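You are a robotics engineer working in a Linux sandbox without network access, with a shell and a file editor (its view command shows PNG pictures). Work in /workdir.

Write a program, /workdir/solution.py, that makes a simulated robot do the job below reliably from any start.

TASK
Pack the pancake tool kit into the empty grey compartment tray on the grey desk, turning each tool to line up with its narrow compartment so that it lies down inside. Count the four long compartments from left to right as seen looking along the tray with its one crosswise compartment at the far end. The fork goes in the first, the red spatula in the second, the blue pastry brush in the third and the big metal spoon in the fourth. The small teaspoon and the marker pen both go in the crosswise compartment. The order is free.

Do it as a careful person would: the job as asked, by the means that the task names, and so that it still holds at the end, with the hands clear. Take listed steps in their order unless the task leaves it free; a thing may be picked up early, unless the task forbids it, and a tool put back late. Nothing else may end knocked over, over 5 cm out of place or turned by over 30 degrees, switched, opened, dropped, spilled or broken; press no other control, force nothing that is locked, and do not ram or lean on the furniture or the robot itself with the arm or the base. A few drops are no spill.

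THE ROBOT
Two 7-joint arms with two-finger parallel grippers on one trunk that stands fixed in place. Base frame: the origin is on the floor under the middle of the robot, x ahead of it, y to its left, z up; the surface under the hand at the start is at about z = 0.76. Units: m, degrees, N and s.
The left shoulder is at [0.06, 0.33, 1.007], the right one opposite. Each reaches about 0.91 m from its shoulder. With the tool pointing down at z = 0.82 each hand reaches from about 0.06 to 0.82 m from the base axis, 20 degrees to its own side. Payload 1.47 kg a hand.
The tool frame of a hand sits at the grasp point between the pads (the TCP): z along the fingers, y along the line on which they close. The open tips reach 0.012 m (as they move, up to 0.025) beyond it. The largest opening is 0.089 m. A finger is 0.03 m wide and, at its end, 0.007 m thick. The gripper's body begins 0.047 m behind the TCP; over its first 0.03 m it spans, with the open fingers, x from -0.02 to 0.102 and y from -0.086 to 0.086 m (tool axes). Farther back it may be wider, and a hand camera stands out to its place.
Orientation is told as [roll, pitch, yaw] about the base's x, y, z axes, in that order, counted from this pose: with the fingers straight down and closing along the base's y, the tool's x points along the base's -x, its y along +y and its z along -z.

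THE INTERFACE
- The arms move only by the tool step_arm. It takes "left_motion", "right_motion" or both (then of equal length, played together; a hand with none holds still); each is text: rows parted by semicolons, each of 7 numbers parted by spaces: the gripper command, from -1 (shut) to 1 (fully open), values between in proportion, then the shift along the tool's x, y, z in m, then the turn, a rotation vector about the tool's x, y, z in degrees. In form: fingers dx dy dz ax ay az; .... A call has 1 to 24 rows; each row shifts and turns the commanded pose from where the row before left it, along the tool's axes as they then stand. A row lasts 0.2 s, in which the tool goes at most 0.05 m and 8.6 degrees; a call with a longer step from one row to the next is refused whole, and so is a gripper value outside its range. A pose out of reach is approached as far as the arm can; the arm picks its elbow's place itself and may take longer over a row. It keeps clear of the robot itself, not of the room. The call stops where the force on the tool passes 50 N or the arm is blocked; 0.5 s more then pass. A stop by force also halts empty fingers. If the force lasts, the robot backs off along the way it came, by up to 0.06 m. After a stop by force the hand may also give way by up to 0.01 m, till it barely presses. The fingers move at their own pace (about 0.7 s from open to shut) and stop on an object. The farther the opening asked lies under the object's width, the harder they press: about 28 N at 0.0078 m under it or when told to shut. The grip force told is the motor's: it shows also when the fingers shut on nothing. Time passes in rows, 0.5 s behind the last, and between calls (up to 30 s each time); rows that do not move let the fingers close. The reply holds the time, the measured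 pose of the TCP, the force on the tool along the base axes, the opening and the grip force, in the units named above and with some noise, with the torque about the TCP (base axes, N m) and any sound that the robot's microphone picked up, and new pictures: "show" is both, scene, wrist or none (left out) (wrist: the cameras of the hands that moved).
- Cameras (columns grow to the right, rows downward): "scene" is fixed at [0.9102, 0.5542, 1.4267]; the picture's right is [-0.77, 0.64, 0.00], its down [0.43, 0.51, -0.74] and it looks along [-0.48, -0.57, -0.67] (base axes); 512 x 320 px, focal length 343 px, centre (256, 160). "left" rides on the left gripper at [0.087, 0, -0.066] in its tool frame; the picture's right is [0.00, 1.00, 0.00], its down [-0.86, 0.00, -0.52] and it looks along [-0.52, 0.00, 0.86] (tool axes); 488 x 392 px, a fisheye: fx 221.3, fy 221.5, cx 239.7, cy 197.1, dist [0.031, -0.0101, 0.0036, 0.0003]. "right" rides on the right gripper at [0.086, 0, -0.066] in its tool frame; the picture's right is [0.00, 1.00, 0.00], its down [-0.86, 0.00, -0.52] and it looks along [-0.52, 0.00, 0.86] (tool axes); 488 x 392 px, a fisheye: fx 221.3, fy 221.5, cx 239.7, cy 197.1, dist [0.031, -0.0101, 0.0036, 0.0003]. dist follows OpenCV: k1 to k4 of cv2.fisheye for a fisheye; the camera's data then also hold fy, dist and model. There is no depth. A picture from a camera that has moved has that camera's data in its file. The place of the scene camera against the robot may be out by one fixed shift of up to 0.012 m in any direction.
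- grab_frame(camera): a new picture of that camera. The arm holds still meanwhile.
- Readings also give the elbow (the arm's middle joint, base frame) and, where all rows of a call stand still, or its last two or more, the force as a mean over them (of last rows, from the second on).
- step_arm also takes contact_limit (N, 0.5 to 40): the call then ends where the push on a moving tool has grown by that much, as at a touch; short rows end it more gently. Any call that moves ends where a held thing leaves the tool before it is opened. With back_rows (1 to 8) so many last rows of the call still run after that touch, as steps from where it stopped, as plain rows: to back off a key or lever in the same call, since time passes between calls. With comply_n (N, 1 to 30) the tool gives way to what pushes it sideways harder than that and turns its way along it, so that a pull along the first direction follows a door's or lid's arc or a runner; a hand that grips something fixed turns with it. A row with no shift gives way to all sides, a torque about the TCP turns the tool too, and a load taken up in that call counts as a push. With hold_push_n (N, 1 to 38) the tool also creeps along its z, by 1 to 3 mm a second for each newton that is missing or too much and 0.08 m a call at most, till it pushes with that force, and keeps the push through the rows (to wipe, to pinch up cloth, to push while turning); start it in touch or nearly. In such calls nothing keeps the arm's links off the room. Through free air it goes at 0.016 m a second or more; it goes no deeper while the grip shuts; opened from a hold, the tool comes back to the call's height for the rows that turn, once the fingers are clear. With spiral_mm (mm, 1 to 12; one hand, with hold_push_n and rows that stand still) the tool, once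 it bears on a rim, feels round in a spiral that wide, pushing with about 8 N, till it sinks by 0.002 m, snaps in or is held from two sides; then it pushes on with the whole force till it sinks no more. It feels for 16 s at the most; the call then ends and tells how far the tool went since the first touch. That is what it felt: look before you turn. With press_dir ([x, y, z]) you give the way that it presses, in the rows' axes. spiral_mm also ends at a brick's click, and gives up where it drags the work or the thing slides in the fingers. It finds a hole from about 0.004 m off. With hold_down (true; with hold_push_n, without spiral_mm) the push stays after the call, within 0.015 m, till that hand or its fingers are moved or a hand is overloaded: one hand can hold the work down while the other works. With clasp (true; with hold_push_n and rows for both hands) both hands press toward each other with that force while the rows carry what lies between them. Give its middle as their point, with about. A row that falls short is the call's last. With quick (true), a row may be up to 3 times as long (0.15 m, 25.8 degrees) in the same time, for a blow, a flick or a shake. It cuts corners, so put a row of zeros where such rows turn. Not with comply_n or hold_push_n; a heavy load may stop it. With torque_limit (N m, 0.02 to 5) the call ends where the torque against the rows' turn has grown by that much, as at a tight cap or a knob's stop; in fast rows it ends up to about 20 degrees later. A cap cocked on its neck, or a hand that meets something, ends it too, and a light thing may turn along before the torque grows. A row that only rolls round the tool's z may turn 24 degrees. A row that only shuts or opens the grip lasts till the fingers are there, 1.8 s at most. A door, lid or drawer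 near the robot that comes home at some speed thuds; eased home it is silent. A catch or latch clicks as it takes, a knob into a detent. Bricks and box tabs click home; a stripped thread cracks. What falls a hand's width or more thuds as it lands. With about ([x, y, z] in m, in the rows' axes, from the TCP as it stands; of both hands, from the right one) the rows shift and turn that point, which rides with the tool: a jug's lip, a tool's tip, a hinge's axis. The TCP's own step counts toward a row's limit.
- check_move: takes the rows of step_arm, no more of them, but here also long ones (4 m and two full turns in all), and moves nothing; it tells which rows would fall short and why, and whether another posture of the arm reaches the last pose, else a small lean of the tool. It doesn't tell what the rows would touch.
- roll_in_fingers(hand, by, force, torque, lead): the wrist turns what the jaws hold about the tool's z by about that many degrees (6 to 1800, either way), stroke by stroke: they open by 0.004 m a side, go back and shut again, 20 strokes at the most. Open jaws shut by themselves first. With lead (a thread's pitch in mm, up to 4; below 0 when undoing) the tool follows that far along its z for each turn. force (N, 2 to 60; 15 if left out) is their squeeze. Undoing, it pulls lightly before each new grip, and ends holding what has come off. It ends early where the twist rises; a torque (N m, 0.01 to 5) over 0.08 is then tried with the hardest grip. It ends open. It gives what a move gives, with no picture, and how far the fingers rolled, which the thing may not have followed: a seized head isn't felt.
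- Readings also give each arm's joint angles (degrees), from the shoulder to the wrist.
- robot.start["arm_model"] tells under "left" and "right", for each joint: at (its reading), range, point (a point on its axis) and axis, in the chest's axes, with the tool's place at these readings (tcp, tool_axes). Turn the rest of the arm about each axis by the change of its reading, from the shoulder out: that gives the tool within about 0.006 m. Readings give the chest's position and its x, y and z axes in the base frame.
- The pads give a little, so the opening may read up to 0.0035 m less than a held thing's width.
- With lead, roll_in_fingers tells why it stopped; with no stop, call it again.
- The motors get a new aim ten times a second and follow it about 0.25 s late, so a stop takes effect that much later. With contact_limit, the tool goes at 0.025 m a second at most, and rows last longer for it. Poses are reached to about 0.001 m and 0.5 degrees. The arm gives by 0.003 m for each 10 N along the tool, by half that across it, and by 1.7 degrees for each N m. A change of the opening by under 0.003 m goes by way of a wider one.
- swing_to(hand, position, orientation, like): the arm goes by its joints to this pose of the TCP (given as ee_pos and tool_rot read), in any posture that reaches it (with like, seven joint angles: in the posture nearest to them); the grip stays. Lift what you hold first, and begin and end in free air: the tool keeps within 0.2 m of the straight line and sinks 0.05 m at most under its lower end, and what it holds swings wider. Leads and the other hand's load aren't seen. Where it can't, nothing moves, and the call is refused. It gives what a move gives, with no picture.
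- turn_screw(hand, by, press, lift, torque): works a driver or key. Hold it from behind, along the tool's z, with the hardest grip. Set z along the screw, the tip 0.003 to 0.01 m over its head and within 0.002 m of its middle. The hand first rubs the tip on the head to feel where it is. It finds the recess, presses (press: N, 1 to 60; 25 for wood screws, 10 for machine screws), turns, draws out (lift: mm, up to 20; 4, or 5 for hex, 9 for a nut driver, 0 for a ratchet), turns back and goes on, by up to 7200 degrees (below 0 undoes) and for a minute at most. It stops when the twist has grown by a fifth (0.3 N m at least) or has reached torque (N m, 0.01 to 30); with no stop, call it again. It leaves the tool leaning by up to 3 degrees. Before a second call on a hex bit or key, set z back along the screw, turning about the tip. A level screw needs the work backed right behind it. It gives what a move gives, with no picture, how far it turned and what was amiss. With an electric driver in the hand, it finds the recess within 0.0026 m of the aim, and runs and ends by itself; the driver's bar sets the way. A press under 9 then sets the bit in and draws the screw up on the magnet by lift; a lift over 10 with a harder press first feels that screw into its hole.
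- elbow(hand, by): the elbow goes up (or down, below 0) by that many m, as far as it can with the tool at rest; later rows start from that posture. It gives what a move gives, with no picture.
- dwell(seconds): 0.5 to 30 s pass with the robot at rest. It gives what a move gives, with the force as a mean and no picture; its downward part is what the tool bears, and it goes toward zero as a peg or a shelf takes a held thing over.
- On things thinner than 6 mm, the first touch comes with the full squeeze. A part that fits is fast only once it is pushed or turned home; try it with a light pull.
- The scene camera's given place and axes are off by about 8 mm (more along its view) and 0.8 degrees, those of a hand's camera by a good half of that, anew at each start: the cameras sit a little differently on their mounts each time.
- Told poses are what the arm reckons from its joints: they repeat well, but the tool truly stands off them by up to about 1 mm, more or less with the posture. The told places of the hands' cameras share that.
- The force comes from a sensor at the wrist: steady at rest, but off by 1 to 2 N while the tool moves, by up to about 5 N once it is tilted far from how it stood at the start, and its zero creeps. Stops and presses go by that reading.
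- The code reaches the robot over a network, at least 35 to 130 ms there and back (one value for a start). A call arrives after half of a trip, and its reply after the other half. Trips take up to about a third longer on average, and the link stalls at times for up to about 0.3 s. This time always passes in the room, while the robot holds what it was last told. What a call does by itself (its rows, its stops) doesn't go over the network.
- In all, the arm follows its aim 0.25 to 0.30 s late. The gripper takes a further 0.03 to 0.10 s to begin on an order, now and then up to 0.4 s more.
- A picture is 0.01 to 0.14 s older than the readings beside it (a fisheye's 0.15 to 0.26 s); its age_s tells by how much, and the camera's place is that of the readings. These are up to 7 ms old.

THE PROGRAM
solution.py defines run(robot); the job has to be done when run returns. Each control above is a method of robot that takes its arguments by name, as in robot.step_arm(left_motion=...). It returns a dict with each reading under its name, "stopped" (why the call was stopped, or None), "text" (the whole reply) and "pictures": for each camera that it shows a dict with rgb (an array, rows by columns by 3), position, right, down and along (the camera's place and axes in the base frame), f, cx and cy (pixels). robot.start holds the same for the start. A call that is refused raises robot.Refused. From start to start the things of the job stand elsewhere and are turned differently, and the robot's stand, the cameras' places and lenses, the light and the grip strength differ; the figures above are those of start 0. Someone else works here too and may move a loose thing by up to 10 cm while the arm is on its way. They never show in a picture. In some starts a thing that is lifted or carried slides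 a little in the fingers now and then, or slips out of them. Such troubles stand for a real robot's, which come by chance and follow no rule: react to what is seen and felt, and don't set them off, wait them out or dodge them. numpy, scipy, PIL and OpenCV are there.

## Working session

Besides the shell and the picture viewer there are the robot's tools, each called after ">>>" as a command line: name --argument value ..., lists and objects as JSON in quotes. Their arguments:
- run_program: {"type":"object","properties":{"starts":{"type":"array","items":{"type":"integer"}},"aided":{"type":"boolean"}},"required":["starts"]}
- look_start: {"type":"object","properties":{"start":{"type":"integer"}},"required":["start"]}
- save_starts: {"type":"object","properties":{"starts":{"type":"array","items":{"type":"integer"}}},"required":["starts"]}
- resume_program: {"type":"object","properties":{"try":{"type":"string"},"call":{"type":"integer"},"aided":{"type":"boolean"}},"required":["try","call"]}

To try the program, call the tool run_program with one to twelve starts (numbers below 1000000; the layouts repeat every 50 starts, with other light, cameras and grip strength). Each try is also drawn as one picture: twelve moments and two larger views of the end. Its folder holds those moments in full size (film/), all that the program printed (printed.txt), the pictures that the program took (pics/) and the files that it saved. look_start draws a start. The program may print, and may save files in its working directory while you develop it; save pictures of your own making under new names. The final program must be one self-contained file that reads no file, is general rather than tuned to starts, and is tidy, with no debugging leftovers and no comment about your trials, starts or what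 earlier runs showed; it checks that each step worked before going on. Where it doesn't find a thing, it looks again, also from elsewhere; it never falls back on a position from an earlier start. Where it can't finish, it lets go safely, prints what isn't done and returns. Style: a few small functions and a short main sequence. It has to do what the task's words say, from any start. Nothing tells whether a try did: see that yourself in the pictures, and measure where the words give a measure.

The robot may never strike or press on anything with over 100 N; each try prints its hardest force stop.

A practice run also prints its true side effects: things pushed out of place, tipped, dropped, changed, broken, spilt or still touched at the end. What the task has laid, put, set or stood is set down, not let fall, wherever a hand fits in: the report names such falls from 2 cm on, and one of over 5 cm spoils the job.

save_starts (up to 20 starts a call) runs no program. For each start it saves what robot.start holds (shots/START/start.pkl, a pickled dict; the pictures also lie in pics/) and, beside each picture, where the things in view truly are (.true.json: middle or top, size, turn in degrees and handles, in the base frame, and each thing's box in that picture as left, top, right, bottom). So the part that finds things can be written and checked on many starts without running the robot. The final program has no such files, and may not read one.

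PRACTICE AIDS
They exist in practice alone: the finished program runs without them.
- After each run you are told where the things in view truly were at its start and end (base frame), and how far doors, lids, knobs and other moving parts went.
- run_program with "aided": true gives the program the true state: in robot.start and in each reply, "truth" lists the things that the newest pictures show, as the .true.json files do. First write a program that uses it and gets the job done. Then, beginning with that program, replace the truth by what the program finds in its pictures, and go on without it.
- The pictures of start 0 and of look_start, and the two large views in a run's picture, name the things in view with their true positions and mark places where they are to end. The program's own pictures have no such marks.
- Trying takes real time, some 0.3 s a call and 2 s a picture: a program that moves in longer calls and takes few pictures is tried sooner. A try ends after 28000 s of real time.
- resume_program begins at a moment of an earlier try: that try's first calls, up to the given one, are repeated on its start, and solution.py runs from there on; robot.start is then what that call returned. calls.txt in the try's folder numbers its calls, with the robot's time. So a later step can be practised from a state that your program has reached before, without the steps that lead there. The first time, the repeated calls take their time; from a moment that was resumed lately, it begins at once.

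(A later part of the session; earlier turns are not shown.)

```bash
cd /workdir/dev; ls; cat build.sh; cat p1_models.py; cat p2_vision.py
```

```text
build.sh
cal0.py
cal1.py
cal2.py
common.py
devlog.py
e0.py
feat0.py
lay.py
motion0.py
off.py
p1_models.py
p2_vision.py
p3_motion.py
p4_plan.py
p5_grip.py
p5_job.py
p5_job0.py
reach.py
shape0.py
shape1.py
show.py
stats.py
t1.py
t2.py
t3.py
t4.py
t5.py
t5b.py
t6.py
t7.py
vis0.py
#!/bin/bash
# usage: build.sh final | build.sh dev [drop probability]
cd /workdir
if [ "$1" = final ]; then cat dev/p1_models.py dev/p2_vision.py dev/p3_motion.py dev/p4_plan.py dev/p5_job.py | grep -v '#DEV' > solution.py
else cat dev/p1_models.py dev/p2_vision.py dev/p3_motion.py dev/p4_plan.py dev/p5_job.py dev/devlog.py | sed "s/^DROP=0.0/DROP=${2:-0.0}/" > solution.py; fi
python -c "import ast;ast.parse(open('solution.py').read())"; wc -l solution.py
"""Pack the six pancake tools into their compartments of the cutlery tray.

Poses are 4x4 matrices in the base frame. A tool's frame lies on the surface
under its middle, with x running from the handle to the head. The tray's frame
lies on the desk, with y pointing at the crosswise compartment.
"""
import itertools
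from collections import namedtuple

import cv2
import numpy as np
from scipy import ndimage, optimize
from scipy.spatial.transform import Rotation

MM = 0.001
DESK = 0.76                                  # height of the desk top
FLOOR, DIVIDER, RIM = 0.004, 0.047, 0.05     # heights of the tray above the desk
OPEN = 0.089                                 # widest opening of the fingers
TIP = 0.025                                  # finger tips beyond the TCP
RELEASE = 0.008                              # how far the fingers part to let go
CAMERA = np.array([0.087, 0, -0.066])        # a hand's camera in its tool frame
TRAVEL = 0.09                                # height of the finger tips on the way
CELL = 0.003                                 # grid pitch of the searches
DOWN = np.diag([-1.0, 1.0, -1.0, 1.0])       # a hand that points straight down
RANDOM = np.random.default_rng(0)


# ------------------------------------------------------------------ geometry

def frame(xyz=(0, 0, 0), yaw=0.0, roll=0.0, pitch=0.0):
    """A pose at xyz, turned about its own z, x and y axes in that order."""
    pose = np.eye(4)
    pose[:3, :3] = Rotation.from_euler("ZXY", [yaw, roll, pitch], degrees=True).as_matrix()
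    pose[:3, 3] = xyz
    return pose


def nudged(pose, change):
    """The pose shifted along its own x, y and z in mm and turned by yaw, roll and pitch."""
    return pose @ frame(np.multiply(change[:3], MM), *change[3:])


def raised(pose, by):
    return frame((0, 0, by)) @ pose


def apply(pose, points):
    return np.asarray(points) @ pose[:3, :3].T + pose[:3, 3]


def within(pose, points):
    """Base-frame points in the pose's own frame."""
    return (np.asarray(points) - pose[:3, 3]) @ pose[:3, :3]


def apart(pose, other):
    """How far two poses differ: their distance, plus their turn as seen 0.1 m out."""
    return np.linalg.norm((pose - other) * (0.07, 0.07, 0.07, 1))


def bearing(vector):
    return np.degrees(np.arctan2(vector[1], vector[0]))


def ramp(value, zero, one):
    return np.clip((value - zero) / (one - zero), 0, 1)


# ---------------------------------------------------------------- the things

Part = namedtuple("Part", "colour inside around")
Slot = namedtuple("Slot", "x y yaw")         # middle of a compartment in the tray
Walls = namedtuple("Walls", "points across half")


class Tool:
    """A tool's shape, colours, places to grip it and compartment; lengths are given in mm.

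    outline: rows of (x, half width, height); colours: (colour, from x, to x) of
    the handle and of the head; grips: x of the grips, best first; berths: rows of
    (shift along, shift across, turn) from the compartment's middle, best first.
    """

    def __init__(self, name, outline, colours, grips, slot, berths):
        self.name, self.slot, self.berths = name, slot, berths
        self.outline, self.grips = np.multiply(outline, MM), np.multiply(grips, MM)
        self.end, neck = self.outline[-1, 0], colours[1][1] * MM
        self.metal = colours[0][0] == "metal"
        self.parts = [self.part(*row) for row in colours]
        self.handle, self.head = self.sides(-self.end, neck), self.sides(neck, self.end)
        self.edge = np.vstack(self.sides(-self.end, self.end)) + (0, 0, 5 * MM)

    def half(self, x):
        return np.interp(x, self.outline[:, 0], self.outline[:, 1])

    def height(self, x):
        return np.interp(x, self.outline[:, 0], self.outline[:, 2])

    def gap(self, points):
        """How far points in the tool's frame lie outside its outline, seen from above."""
        x, y = points.T[:2]
        return np.hypot(np.maximum(abs(y) - self.half(x), 0), np.maximum(abs(x) - self.end, 0))

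    def sides(self, first, last):
        """Points along both sides of a stretch of the tool, closer together where it tapers."""
        x = np.linspace(first, last, 500)
        length = np.cumsum(np.hypot(np.gradient(x), 3 * np.gradient(self.half(x))))
        x = np.interp(np.linspace(0, length[-1], 48), length, x)
        return np.array([np.c_[x, side * self.half(x), self.height(x)] for side in (-1, 1)])

    def part(self, colour, first, last):
        """Points spread over a stretch of the tool and over a band around it."""
        x = np.arange(first, last, 0.11) * MM
        points = np.c_[x, (np.arange(len(x)) * 0.618034 % 1 - 0.5) * 0.075, self.height(x)]
        gap = self.gap(points)
        near, far = (1 * MM, 9 * MM) if self.metal else (0, 6 * MM)
        return Part(colour, points[gap <= near], points[(gap > near) & (gap < far)])


CROSSWISE = Slot(0, 0.138, 0)
ROOMY = [(0, 0, 0), (18, 0, 0), (-18, 0, 0)]
TOOLS = [
    Tool("fork",
         [(-97.5, 2, 2), (-92, 5.8, 2), (13, 2.7, 11), (26, 8, 8), (42, 12.4, 4), (60, 12, 4),
          (80, 11.7, 11), (97.5, 11, 21)],
         [("metal", -107, 18), ("shine", 18, 107)], (-10, -25, -40), Slot(-0.102, -0.033, 90), ROOMY),
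    Tool("teaspoon",
         [(-70, 2, 2), (-65, 4.8, 2), (-20, 3.6, 7), (24, 2.3, 12), (30, 9.5, 11), (38, 13.3, 10),
          (47, 14.4, 10), (58, 12.5, 10), (66, 8, 10), (70, 2.5, 10)],
         [("metal", -79, 23), ("shine", 23, 79)], (0, -12, -25), CROSSWISE, [(-52, -6, -5), (52, 6, -5)]),
    Tool("big spoon",
         [(-94.5, 2, 2), (-88, 6.4, 2), (-26, 4.4, 8), (32, 2.6, 16), (35, 9, 15), (40, 13.8, 14),
          (50, 18, 13), (63, 19.5, 13), (78, 17, 13), (89, 11, 13), (94.5, 5, 13)],
         [("metal", -104, 30), ("shine", 30, 104)], (5, -10, -25, -40), Slot(0.102, -0.033, 90), ROOMY),
    Tool("red spatula",
         [(-133, 3, 8), (-130, 7.5, 8), (-124, 9, 8), (26, 7.3, 8), (28, 13, 7), (55, 25.5, 6),
          (126, 27, 5), (131, 20, 5), (133, 6, 5)],
         [("wood", -142, 26), ("red", 26, 142)], (0, -15, -30), Slot(-0.034, -0.033, 90), [(0, 0, 0)]),
    Tool("pastry brush",
         [(-103, 3, 7), (-100, 6.5, 7), (-94, 8.3, 7), (-40, 7.4, 7), (0, 8.3, 7), (43, 12.3, 7),
          (45, 17.5, 7), (103, 17.5, 7)],
         [("wood", -112, 44), ("blue", 44, 112)], (-12, -27, -42, -60), Slot(0.034, -0.033, 90), ROOMY),
    Tool("marker pen",
         [(-67.5, 7.5, 9), (-60, 8.5, 9), (19, 8.5, 9), (20, 9, 9), (63, 8.5, 9), (67.5, 6, 9)],
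         [("white", -61, 19), ("black", 19, 76)], (0, 15, -15, 30, -30), CROSSWISE,
         [(52, 2, -5), (-52, -2, -5)]),
]


def tray_walls():
    """Points along the tops of the tray's walls, with the way across each and its half width."""
    lines = [((x, -0.168), (x, 0.103), DIVIDER, 1 * MM) for x in (-0.068, 0, 0.068)]
    lines += [((-0.134, 0.105), (0.134, 0.105), DIVIDER, 1 * MM)]
    lines += [((x, -0.172), (x, 0.172), RIM, 4 * MM) for x in (-0.1414, 0.1414)]
    lines += [((-0.137, y), (0.137, y), RIM, 4 * MM) for y in (-0.1767, 0.1767)]
    rows = np.array([(x, y, height, a[0] == b[0], a[1] == b[1], 0, half)
                     for a, b, height, half in lines for x, y in np.linspace(a, b, 50)])
    return Walls(rows[:, :3], rows[:, 3:6], rows[:, 6:])


WALLS = tray_walls()
WALL_EDGES = np.vstack([WALLS.points + side * WALLS.half * WALLS.across for side in (-1, 1)])
WALL, OUTSIDE = -1, 0
ZONES = np.pad(np.pad([[1, WALL, 2, WALL, 3, WALL, 4], [WALL] * 7, [5] * 7], 1, constant_values=WALL), 1)


def zone(points):
    """Over what points in the tray's frame lie: a compartment's number, WALL or OUTSIDE."""
    columns = (-0.147, -0.135, -0.071, -0.065, -0.003, 0.003, 0.065, 0.071, 0.135, 0.147)
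    rows = (-0.182, -0.170, 0.102, 0.108, 0.170, 0.182)
    return ZONES[np.searchsorted(rows, points[..., 1]), np.searchsorted(columns, points[..., 0])]


def compartment(tool, tray):
    return tray @ frame((tool.slot.x, tool.slot.y, FLOOR), tool.slot.yaw)


def is_packed(tool, pose, tray):
    """Whether both ends of the tool lie down in its own compartment."""
    ends = within(compartment(tool, tray), apply(pose, [(-tool.end, 0, 0), (tool.end, 0, 0)]))
    return bool((abs(ends) < (0.145, 0.034, 0.022)).all())


# ------------------------------------------------------------------ pictures

MIDDLE = np.s_[20:260, 100:390]


def blur(image, sigma):
    return cv2.GaussianBlur(np.float32(image), (0, 0), sigma)


def typical(image):
    return np.median(image[MIDDLE], axis=(0, 1))


def lookup(image, pixels):
    """The image's values at an array of (column, row); zero outside it."""
    places = np.float32(pixels).reshape(len(pixels), -1, 2)
    return cv2.remap(image, places, None, cv2.INTER_LINEAR).reshape(pixels.shape[:-1] + image.shape[2:])


def texture_maps(rgb, pixels_per_m):
    """Edges, as vectors up to 1 long at twice their normal's angle, and the spots where they criss-cross."""
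    level = np.log(blur(rgb, 0.7) + 0.4 * typical(rgb))
    down, right = np.gradient(level - blur(level, 3), axis=(0, 1))
    edges = np.dstack([(right ** 2 - down ** 2).mean(2), 2 * (right * down).mean(2)])
    strength = np.linalg.norm(edges, axis=2)
    spot = 2 * MM * pixels_per_m
    jumble = np.sqrt(np.maximum(blur(strength, spot) - 1.05 * np.linalg.norm(blur(edges, spot), axis=2), 0))
    grain = typical(jumble)
    edges /= (0.5 * strength + blur(strength, 1.5) + 4 * typical(strength))[..., None]
    return np.float32(edges), ramp(jumble, 0.003 + 1.6 * grain, 0.02 + 3 * grain)


def colour_maps(rgb, pixels_per_m):
    """How much each pixel looks like each colour, from 0 to 1, plus its log brightness and its edge."""
    grey = cv2.cvtColor(rgb, cv2.COLOR_RGB2GRAY)
    level = np.log(blur(grey, 0.6) + 8)
    fine, broad = (level - np.log(cv2.medianBlur(grey, int(span * pixels_per_m) | 1) + np.float32(8))
                   for span in (0.014, 0.07))
    channels = np.log(blur(rgb, 0.7) + 8)
    tint = channels[..., ::2] - channels[..., 1:2]
    cast = np.median(tint[MIDDLE][abs(tint[MIDDLE]).max(2) < 0.35], axis=0)
    red, blue = np.moveaxis(tint - cast, 2, 0)
    neutral = 1 - cv2.dilate(ramp(np.hypot(red, blue), 0.2, 0.35), np.ones((7, 7)))
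    grain = typical(abs(fine))
    metal = ramp(np.maximum(fine, -0.6 * fine), 0.015 + 2.5 * grain, 0.08 + 4 * grain)
    edges, sparkle = texture_maps(rgb, pixels_per_m)
    near_sparkle = ramp(blur(sparkle * neutral, 8 * MM * pixels_per_m), 0.02, 0.15)
    return {"red": ramp(red + 0.3 * blue, 0.3, 0.5),
            "wood": ramp(-blue, 0.1, 0.3) * ramp(red, 0, 0.1) * ramp(red, 0.65, 0.5),
            "blue": ramp(blue - red, 0.25, 0.5),
            "white": ramp(broad, 0.1, 0.35) * neutral,
            "black": ramp(-broad, 0.25, 0.55) * neutral,
            "metal": metal * neutral,
            "shine": (sparkle + metal * near_sparkle) / 2 * neutral,
            "line": ramp(fine, 0.015 + 2 * grain, 0.06 + 4 * grain) * neutral,
            "level": level, "edge": edges}


class View:
    """A picture from a hand's camera, whose place is corrected by the arm's mount error."""

    def __init__(self, picture, arm):
        self.picture, self.arm, self.position = picture, arm, np.array(picture["position"])
        self.axes = np.array([picture["right"], picture["down"], picture["along"]])
        rgb = np.ascontiguousarray(picture["rgb"], np.uint8)
        self.maps = colour_maps(rgb, picture["f"] / max(self.position[2] - DESK, 0.1))
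        rows, columns = np.indices(rgb.shape[:2])
        self.clear = np.float32((np.hypot(columns - picture["cx"], rows - picture["cy"]) < 238) & (rows < 300))
        for side in (-1, 1):
            finger = [(x, side * (arm.read("width") / 2 + out), z) for x in (-0.02, 0.024)
                      for out, z in ((-0.008, 0.032), (0.018, 0.032), (-0.008, -0.05), (0.07, -0.04))]
            self.blot(self.clear, apply(arm.pose, finger))

    def pixels(self, points):
        """Where base-frame points show in the fisheye picture."""
        mount, lens = self.arm.mount, self.picture
        rays = ((points - self.position) @ self.axes.T - mount[:3]) @ cv2.Rodrigues(mount[3:])[0]
        aside = np.hypot(rays[..., 0], rays[..., 1]) + 1e-9
        angle = np.arctan2(aside, rays[..., 2])
        scale = angle * np.polyval([*lens["dist"][::-1], 1], angle ** 2) / aside
        return rays[..., :2] * scale[..., None] * (lens["f"], lens["fy"]) + (lens["cx"], lens["cy"])

    def blot(self, image, points):
        """Clear the part of a map that the points' hull covers."""
        cv2.fillConvexPoly(image, cv2.convexHull(np.int32(np.round(self.pixels(points)))), 0)

    def sees(self, points, tray=None):
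        """How well points show: worse at a slant, not at all behind the hand or in line with a wall."""
        rays = self.position - points
        steepness = rays[..., 2] / np.linalg.norm(rays, axis=-1)
        weight = lookup(self.clear, self.pixels(points)) * ramp(steepness, 0.5, 0.85)
        if tray is None:
            return weight
        points, rays = within(tray, points), rays @ tray[:3, :3]
        crossed = zone(points + rays * (DIVIDER + MM - points[..., 2:]) / rays[..., 2:])
        return weight * (crossed != WALL) * ((crossed == zone(points)) | (points[..., 2] > DIVIDER))


def plan_view(views, colours, height, tray=None):
    """The views merged into top-down colour maps of the level plane at that height."""
    cameras = np.array([view.position for view in views])
    span = np.minimum(1.2 * (cameras[:, 2:] - DESK), 0.3)
    low, high = (cameras[:, :2] - span).min(0), (cameras[:, :2] + span).max(0)
    x, y = np.mgrid[low[0]:high[0]:CELL / 2, low[1]:high[1]:CELL / 2]
    grid = np.dstack([x, y, np.full(x.shape, height)])
    maps, total = dict.fromkeys(colours, 0), 0.1
    for view in views:
        pixels, weight = view.pixels(grid), view.sees(grid, tray)
        total = total + weight
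        maps = {colour: maps[colour] + weight * lookup(view.maps[colour], pixels) for colour in maps}
    return grid[::2, ::2], {colour: cv2.pyrDown(np.float32(maps[colour] / total)) for colour in maps}


def scan(parts, grid, maps, step):
    """Slide and turn a template over a plan view; gives the poses where it matches, best first."""
    reach = int(max(np.hypot(*part.around.T[:2]).max() for part in parts) / CELL) + 2
    best, best_yaw = np.zeros((2, *grid.shape[:2]))
    for yaw in range(0, 360, step):
        score = 1
        for part in parts:
            kernel = np.zeros((2 * reach + 1, 2 * reach + 1), np.float32)
            for points, sign in ((part.inside, 1), (part.around, -1)):
                cells = np.round(apply(frame(yaw=yaw), points).T[:2] / CELL).astype(int) + reach
                np.add.at(kernel, tuple(cells), sign / len(points))
            match = cv2.filter2D(maps[part.colour], -1, kernel, borderType=cv2.BORDER_CONSTANT)
            score = score * np.sqrt(np.maximum(match, 0))
        best_yaw[score > best] = yaw
        best = np.maximum(best, score)
    peaks = (best == ndimage.maximum_filter(best, 11)) & (best > max(0.2 * best.max(), 0.02))
    return [frame(grid[peaks][k], best_yaw[peaks][k]) for k in np.argsort(-best[peaks])[:6]]


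# ---------------------------------------------------------- finding the tray

def wall_marks(view, tray, reach):
    """Find the bright wall tops within reach of where they are expected.

    Gives for each wall point whether it is in view, whether it was found, its
    pixel, and the direction across the wall in the picture.
    """
    along = WALLS.across[:, [1, 0, 2]]
    offsets = np.arange(-reach - 8 * MM, reach + 8 * MM, 0.25 * MM)
    cuts = WALLS.points[:, None] + offsets[:, None] * WALLS.across[:, None]
    profile = np.mean([lookup(view.maps["level"], view.pixels(apply(tray, cuts + shift * along[:, None])))
                       for shift in np.linspace(-3, 3, 5) * MM], axis=0)
    soft = [ndimage.gaussian_filter1d(profile, sigma) for sigma in (4, 8, 14)]
    ridge = np.where(WALLS.half > 2 * MM, soft[1] - soft[2], soft[0] - soft[1]) * (abs(offsets) < reach)
    offset = offsets[ridge.argmax(1)]
    marks = WALLS.points + offset[:, None] * WALLS.across
    pixels = view.pixels(apply(tray, marks))
    normals = (view.pixels(apply(tray, marks + MM * along)) - pixels)[:, ::-1] * (1, -1)
    visible = view.sees(apply(tray, marks)) > 0.1
    visible &= WALLS.across @ (visible @ WALLS.across) >= 25
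    found = visible & (ridge.max(1) > 0.008) & (abs(offset) < reach - 0.5 * MM)
    return visible, found, pixels, normals / np.linalg.norm(normals, axis=1)[:, None]


def fit_tray(views, tray, calibrate=False):
    """Refine the tray's pose, and if asked the camera's mount; None if walls in view are missing."""
    arm, mount = views[0].arm, views[0].arm.mount

    def errors(change):
        arm.mount = change[3:] if calibrate else mount
        walls = apply(tray @ frame((*change[:2], 0), np.degrees(change[2])), WALLS.points)
        misses = [((view.pixels(walls) - pixels) * normals).sum(1)[found]
                  for view, (_, found, pixels, normals) in zip(views, marks)]
        return np.concatenate([*misses, 1500 * change[:2], 200 * change[2:3], 30 * change[3:]])

    for reach in (0.014, 0.007, 0.003, 0.002):
        marks = [wall_marks(view, tray, reach) for view in views]
        guess = np.r_[0, 0, 0, arm.mount] if calibrate else np.zeros(3)
        change = optimize.least_squares(errors, guess, loss="soft_l1", f_scale=0.3).x
        tray = tray @ frame((*change[:2], 0), np.degrees(change[2]))
    visible, found = (np.sum([mark[k] for mark in marks], axis=0) @ WALLS.across for k in (0, 1))
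    fits = (found >= 0.55 * visible - 15).all()
    fit_tray.last = found[:2], visible[:2]  #DEV
    arm.mount = change[3:] if fits and calibrate else mount
    return tray if fits else None


def find_tray(views):
    """The tray's pose, or None; its walls, seen from several sides, also calibrate the camera's mount."""
    parts = []
    for way in (0, 1):
        points, across = (rows[WALLS.across[:, way] > 0] for rows in WALLS[:2])
        parts.append(Part("line", np.vstack([points + k * MM * across for k in range(-4, 5)]),
                          np.vstack([points + k * MM * across for k in (-22, -18, -14, 14, 18, 22)])))
    guesses = scan(parts, *plan_view(views, ["line"], DESK + DIVIDER), 3)
    fits = (fit_tray(views, raised(guess, -DIVIDER), calibrate=True) for guess in guesses[:3])
    return next((tray for tray in fits if tray is not None), None)


# --------------------------------------------------------- finding the tools

def likeness(tool, pose, changes, views, tray):
    """How well the tool's colours and outline match the views, for each of many small nudges of its pose."""
    nearby = np.array([pose] + [nudged(pose, change) for change in np.eye(6)])
    blend = np.float32(np.c_[1 - changes.sum(1), changes])

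    def mean(colour, points, if_hidden=0.0):
        places = np.array([apply(near, points) for near in nearby])
        total = seen = 0
        for view in views:
            pixels, weight = np.float32(view.pixels(places)), np.float32(view.sees(places[0], tray))
            values = lookup(view.maps[colour], np.tensordot(blend, pixels, 1))
            if colour == "edge":
                run = np.gradient(pixels[0], axis=-2)
                turned = values.view(np.complex64)[..., 0] * np.exp(2j * np.arctan2(run[..., 0], run[..., 1]))
                values = turned.real - 0.3 * abs(turned.imag)
            total, seen = total + np.tensordot(values, weight, weight.ndim), seen + weight.sum()
        hidden = max(0.4 * weight.size - seen, 0)
        return (total + if_hidden * hidden) / (seen + hidden)

    cues = [mean(part.colour, part.inside) - mean(part.colour, part.around, 0.25) for part in tool.parts]
    cues += [mean("edge", stretch) for stretch in (*tool.handle, *np.split(tool.head, 3, axis=1))]
    likeness.last = np.array(cues)[:, 0]  #DEV
    positive = np.logaddexp(0, 30 * np.array(cues, float)) / 30
    return np.exp(np.average(np.log(positive), axis=0, weights=(1, 3, 1, 1, 2, 2, 2) if tool.metal else (3, 3, 1, 1, 1, 1, 1)))


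def fit_tool(tool, pose, views, tray, spread):
    """Search ever closer around a pose, with nudges of about spread at first; gives (score, pose)."""
    scatter = np.diag(np.square(spread))
    for count, hopeless in ((600, 0.09), (300, 0.13), (300, 0.16), (200, 0), (200, 0), (200, 0)):
        changes = np.vstack([np.zeros(6), RANDOM.multivariate_normal(np.zeros(6), scatter, count)])
        scores = likeness(tool, pose, changes, views, tray)
        best = changes[np.argsort(-scores)[:15]]
        pose, scatter = nudged(pose, best[0]), 0.2 * scatter + np.cov(best.T)
        if scores.max() < hopeless:
            break
    return scores.max(), pose


def rests(tool, guess, views, tray):
    """The ways in which a tool seen at a guess may lie, as (pose, is flat): flat, or propped on walls."""
    camera = np.mean([view.position for view in views], axis=0)
    if len(views) > 2:
        camera = guess[:3, 3] + (0, 0, 1)
    rays = apply(guess, [(-tool.end, 0, 0), (tool.end, 0, 0)]) - camera
    inside = zone(within(tray, apply(guess, tool.edge))) != OUTSIDE
    propped = [(0.05, 0.05), (0, 0.05), (0.05, 0), (0, 0.085), (0.085, 0)]
    for heights in [(FLOOR * (inside.mean() > 0.5),) * 2] + propped * bool(inside.any()):
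        tail, head = camera + rays * ((DESK + 8 * MM + np.array(heights) - camera[2]) / rays[:, 2])[:, None]
        slope = np.degrees(np.arcsin((tail - head)[2] / (2 * tool.end)))
        yield frame((tail + head) / 2 - (0, 0, 8 * MM), bearing(head - tail), pitch=slope), heights not in propped


def plausible(tool, pose, views, tray):
    """Whether a tool at this pose is in plain view and neither cuts through a wall nor floats."""
    points = apply(pose, tool.edge * (0.97, 0.5, 1))
    local = within(tray, points)
    zones = zone(local)
    low = set(zones[local[:, 2] < DIVIDER - 0.012]) - {WALL}
    borne = local[:, 2].max() < 0.04 or any(abs(local[zones == WALL, 2] - RIM - 0.008) < 0.016)
    return sum(view.sees(points, tray).mean() for view in views) > 0.7 and len(low) <= 1 and borne


def candidates(tools, views, tray, known):
    """Fitted (merit, tool, pose); lying flat and lying where the tool was last seen add to the merit."""
    colours = {part.colour for tool in tools for part in tool.parts}
    for height, count in ((0, 4), (DIVIDER, 2)):
        plan = plan_view(views, colours, DESK + height + 8 * MM, tray)
        for tool in tools:
            for guess in scan(tool.parts, *plan, 6)[:count]:
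                for rest, flat in rests(tool, guess, views, tray):
                    spread = (4, 2.5, 0, 2.5, 0, 0) if flat else (6, 2.5, 5, 2.5, 0, 4)
                    score, pose = fit_tool(tool, rest, views, tray, spread)
                    expected = tool in known and apart(known[tool], pose) < 0.02
                    find_tools.last.append((score, pose, tool, likeness.last, flat))  #DEV
                    yield score * (1 + 0.15 * flat + 0.2 * expected), tool, pose


def find_tools(tools, views, tray, known):
    """The poses of those of the tools that the views show; what one tool explains is blotted out."""
    found = {}
    find_tools.last = []  #DEV
    for metal, least in ((False, 0.42), (True, 0.2)):
        group = [tool for tool in tools if tool.metal == metal]
        for _, tool, pose in sorted(candidates(group, views, tray, known), key=lambda fit: -fit[0]):
            if (tool not in found and plausible(tool, pose, views, tray)
                    and likeness(tool, pose, np.zeros((1, 6)), views, tray) > least):
                found[tool] = pose
                for view, part, colour in itertools.product(views, tool.parts, ("metal", "shine")):
                    view.blot(view.maps[colour], apply(pose, part.inside * (1.05, 1.3, 1)))
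    return found
```

```bash
cd /workdir/dev; cat p3_motion.py; cat p4_plan.py
```

```text
# -------------------------------------------------------------------- moving

class Setback(Exception):
    """A step did not work; the job looks again and retries."""


def hand_pose(xyz, yaw, roll=0.0, pitch=0.0):
    return frame(xyz, yaw, roll, pitch) @ DOWN


def coordinates(pose):
    """A hand's pose as x, y, z, yaw, roll, pitch."""
    return np.r_[pose[:3, 3], Rotation.from_matrix((pose @ DOWN)[:3, :3]).as_euler("ZXY", degrees=True)]


def above(pose, height=TRAVEL):
    """The hand's pose, raised so that its finger tips are at least that high over the desk."""
    return raised(pose, max(DESK + height - apply(pose, (0, 0, TIP))[2], 0))


class Arm:
    def __init__(self, robot, side):
        self.robot, self.side, self.reply = robot, side, robot.start
        self.sign = 1 if side == "left" else -1
        self.shoulder = np.add(robot.start["chest position"], robot.start["arm_model"][side]["point"][0])
        self.mount = np.zeros(6)             # the camera's shift and turn from its told place
        self.opening = OPEN

    def read(self, name):
        return np.array(self.reply[f"{self.side}_{name}"])

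    @property
    def pose(self):
        pose = frame(self.read("ee_pos"))
        pose[:3, :3] = Rotation.from_euler("xyz", self.read("tool_rot"), degrees=True).as_matrix()
        return pose @ DOWN

    @property
    def holds(self):
        return self.read("width") > self.opening + 1.5 * MM

    def twist(self, pose):
        """Roughly the angle of the last joint with the hand at a pose."""
        return self.sign * (coordinates(pose)[3] - bearing(pose[:3, 3] - self.shoulder)) % 360 - 180

    def stretch(self, pose):
        """The least distance from the shoulder to the wrist with the hand at a pose."""
        x, y, z = within(pose, self.shoulder)
        return np.hypot(np.hypot(x, y) - 0.076, z + 0.247)

    def strain(self, pose):
        """How awkward a pose is for the arm; infinite beyond its reach or the wrist's turn."""
        stretch = self.stretch(pose)
        twist = abs(self.twist(pose)) if stretch < 0.641 else 180
        if twist > 145:
            return np.inf
        return 10 * stretch + 600 * max(stretch - 0.63, 0) + 0.3 * max(twist - 100, 0)

    def play(self, rows, **options):
        """Run rows of shifts and turns; tells why they stopped early, if they did."""
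        for first in range(0, len(rows), 24):
            text = "; ".join(" ".join(f"{value:.5f}" for value in (2 * self.opening / OPEN - 1, *row))
                             for row in rows[first:first + 24])
            self.reply = self.robot.step_arm(**{f"{self.side}_motion": text}, **options)
            if self.reply["stopped"]:
                return self.reply["stopped"]
        return None

    def move(self, *poses, step=0.04, **options):
        """Go through the poses in straight lines, never turning the wrist past its end, and settle."""
        last, rows = self.pose, []
        start, twist = coordinates(last), self.read("joint angles")[6]
        for pose in poses:
            way = coordinates(pose) - start
            swing = bearing(pose[:3, 3] - self.shoulder) - bearing(start[:3] - self.shoulder)
            turn = swing + self.sign * (self.twist(pose) - twist)
            if np.hypot(*way[:2]) < 0.06 and pose[:3, 0] @ last[:3, 0] > 0.99:
                turn = 0
            way[3] += 360 * round((turn - way[3]) / 360)
            count = 1 + int(max(np.linalg.norm(way[:3]) / step, abs(way[3:]).sum() / 8))
            for point in np.linspace(start, start + way, count + 1)[1:]:
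                here = hand_pose(point[:3], *point[3:])
                change = np.linalg.inv(last) @ here
                rows.append([*change[:3, 3], *Rotation.from_matrix(change[:3, :3]).as_rotvec(degrees=True)])
                last = here
            start, twist = start + way, twist + self.sign * (way[3] - swing)
        return self.play(rows + [np.zeros(6)] * 2, **options)

    def travel(self, pose):
        """Rise, cross over and come down to a pose in free air."""
        for _ in range(2):
            stopped = self.move(above(self.pose), above(pose), pose)
            if stopped or apart(self.pose, pose) < 4 * MM:
                break
        if stopped or apart(self.pose, pose) > 0.02:
            raise Setback(stopped or f"the {self.side} hand fell short of its goal")

    def feel(self, pose, force=2.5):
        """Go slowly to a pose or till something is touched; tells how far short of it the hand is."""
        self.move(pose, step=5 * MM, contact_limit=force)
        return np.linalg.norm((self.pose - pose)[:3, 3])

    def set_opening(self, width):
        self.opening = min(width, OPEN)
        self.play([np.zeros(6)])

    def straighten(self):
        """Swing an elbow that has wandered sideways back on top, where the joints have most room."""
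        angles = self.read("joint angles")
        if abs(angles[2]) > 45:
            self.move(above(self.pose, 0.13))
            heading = -self.sign * bearing(self.read("ee_pos") - self.shoulder)
            self.reply = self.robot.swing_to(
                hand=self.side, position=self.read("ee_pos").tolist(), orientation=self.read("tool_rot").tolist(),
                like=[float(angle) for angle in (heading, 95 - 0.85 * angles[3], 0, angles[3], 0, 70, angles[6])])

    def park(self):
        pose = hand_pose((0.38, self.sign * 0.46, DESK + 0.25), self.sign * 200)
        if apart(self.pose, pose) > 0.02:
            self.straighten()
            self.travel(pose)

    def snap(self):
        return View(self.robot.grab_frame(camera=self.side)["pictures"][self.side], self)

    def viewpoint(self, camera, yaw):
        """The hand's pose that puts its camera at a place, or as near to that as the arm gets."""
        outward = (camera - self.shoulder) * (1, 1, 0)
        outward /= np.linalg.norm(outward)
        ahead, aside, _ = within(frame(yaw=yaw), outward)
        for short in np.arange(0, 0.6, 0.01):
            lean = min(250 * short, 25)
            pose = hand_pose(camera - max(short - 0.1, 0) * outward, yaw, lean * aside, -lean * ahead)
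            if self.stretch(pose @ frame(-CAMERA)) < 0.63:
                break
        return pose @ frame(-CAMERA)

    def look(self, camera, *yaws):
        """Take a picture from a place, with the hand at whichever yaw turns the wrist least."""
        twist = self.read("joint angles")[6]
        self.straighten()
        self.opening = OPEN
        self.travel(min((self.viewpoint(camera, yaw) for yaw in yaws),
                        key=lambda pose: abs(self.twist(pose) - 0.3 * twist)))
        return self.snap()


# ------------------------------------------------------------------ planning

Grip = namedtuple("Grip", "x turn pitch depth")
Pick = namedtuple("Pick", "cost arm grip opening hand firm")
Plan = namedtuple("Plan", "cost pick place goal")


def clearance(hand, opening, obstacles):
    """Roughly the least distance from the hand to obstacle points; below zero if they meet."""
    x, y, z = within(hand, obstacles).T
    back = TIP - z
    thickness = np.interp(back, (0.008, 0.01, 0.039, 0.053, 0.063), (0.007, 0.013, 0.013, 0.027, 0.05))
    fingers = np.max([-back, abs(x) - 0.015, abs(y) - opening / 2 - thickness], axis=0)
    body = np.max([0.068 - back, abs(x - 0.038) - 0.066, abs(y) - 0.065], axis=0)
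    housing = np.max([0.09 - back, abs(x - 0.025) - 0.085, abs(y) - 0.065], axis=0)
    return min(fingers.min(), body.min(), housing.min())


def gripping(tool, pose, grip, roll):
    """The hand's pose on a tool, rolled by some degrees about the tool's axis."""
    return (pose @ hand_pose((grip.x, 0, tool.height(grip.x)), grip.turn, roll, grip.pitch)
            @ frame((0, 0, grip.depth - TIP)))


def picks(tool, pose, arms, obstacles):
    """All the ways to take hold of a tool; a hold is firm if the finger tips reach well past its middle."""
    rolls = (0, -5, 5, -10, 10, -15, 15, -21, 21, -27, 27)
    for (rank, x), turn, pitch, roll, play in itertools.product(
            enumerate(tool.grips), (180, 0), range(-36, 37, 6), rolls, (8 * MM, 5 * MM, 3 * MM)):
        opening = 2 * (tool.half([x - 0.015, x + 0.015]).max() + play)
        down = frame(roll=roll, pitch=pitch)[2, :3]
        corner = abs(down[:2]) @ (0.015, opening / 2 + 0.007)
        grip = Grip(x, turn, pitch, min((tool.height(x) - 1 * MM - corner) / down[2], 0.011))
        overlap = grip.depth + 0.009 * abs(down[0])
        if overlap < -1.5 * MM:
            continue
        hand = gripping(tool, pose, grip, roll)
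        able = [arm for arm in arms if arm.strain(hand) < np.inf]
        room = clearance(hand, opening, obstacles) if able else 0
        if room > 1 * MM:
            cost = (3 * rank + 4 * (turn == 0) + 0.5 * abs(pitch) + 1.5 * abs(roll)
                    + 3000 * (8 * MM - play) + 4000 * max(5 * MM - room, 0) + 5000 * max(3.3 * MM - overlap, 0))
            yield from (Pick(cost + arm.strain(hand), arm, grip, opening, hand, overlap > 3.3 * MM) for arm in able)


def best_plan(tool, options, goals, obstacles):
    """The cheapest of the picks together with a way to lay the tool at one of the goals, or None."""
    best = Plan(np.inf, None, None, None)
    for pick in sorted(options, key=lambda option: option.cost):
        release = 2 * tool.half(pick.grip.x) + RELEASE
        for (penalty, goal), roll in itertools.product(goals, (0, -8, 8, -15, 15)):
            cost = pick.cost + penalty + 1.5 * abs(roll)
            if cost < best.cost:
                place = gripping(tool, goal, pick.grip, roll)
                cost += pick.arm.strain(place) + 0.01 * abs(pick.arm.twist(place) - pick.arm.twist(pick.hand))
                if cost < best.cost and clearance(place, release, obstacles) > 0:
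                    best = Plan(cost, pick, place, goal)
    return best if best.pick else None


def berths(tool, tray, others):
    """Poses for a tool in its compartment, either way round, each with a cost for crowding."""
    for (rank, (along, across, turn)), flip in itertools.product(enumerate(tool.berths), (0, 180)):
        goal = nudged(compartment(tool, tray), (along, across, 0, turn + flip))
        crowding = np.sum(tool.gap(within(goal, others)) < 1 * MM)
        bowl_inward = tool.metal and tool.slot is CROSSWISE and (along > 0) == (flip > 0)
        yield 0.5 * rank + 15 * np.sqrt(crowding) + 40 * bowl_inward, goal


def slide_plan(tool, pose, options, obstacles):
    """A way to slide a tool that is awkward to lift nearer to the arm and more in line with it, or None."""
    plans = []
    for pick in sorted(options, key=lambda option: option.cost)[:8]:
        pivot = apply(pose, (pick.grip.x, 0, 0))
        for x, y, turn in itertools.product(*[np.arange(-0.06, 0.07, 0.02)] * 2, range(-40, 41, 20)):
            moves = [frame(pivot + (share * x, share * y, 0), share * turn) @ frame(-pivot) for share in (0.3, 0.6, 1)]
            goal, place = moves[-1] @ pose, moves[-1] @ pick.hand
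            if (x, y, turn) != (0, 0, 0) and all(
                    pick.arm.strain(move @ pick.hand) < np.inf and clearance(move @ pick.hand, pick.opening, obstacles) > 0
                    and tool.gap(within(move @ pose, obstacles)).min() > 3 * MM for move in moves):
                outward = (goal[:3, 3] - pick.arm.shoulder)[:2]
                room = min(tool.gap(within(goal, obstacles)).min(), 0.04)
                awkward = np.linalg.norm(outward) - 0.15 * abs(outward @ goal[:2, 0]) - room
                plans.append(Plan(pick.cost + 500 * awkward, pick, place, goal))
    return min(plans, key=lambda plan: plan.cost, default=None)
```

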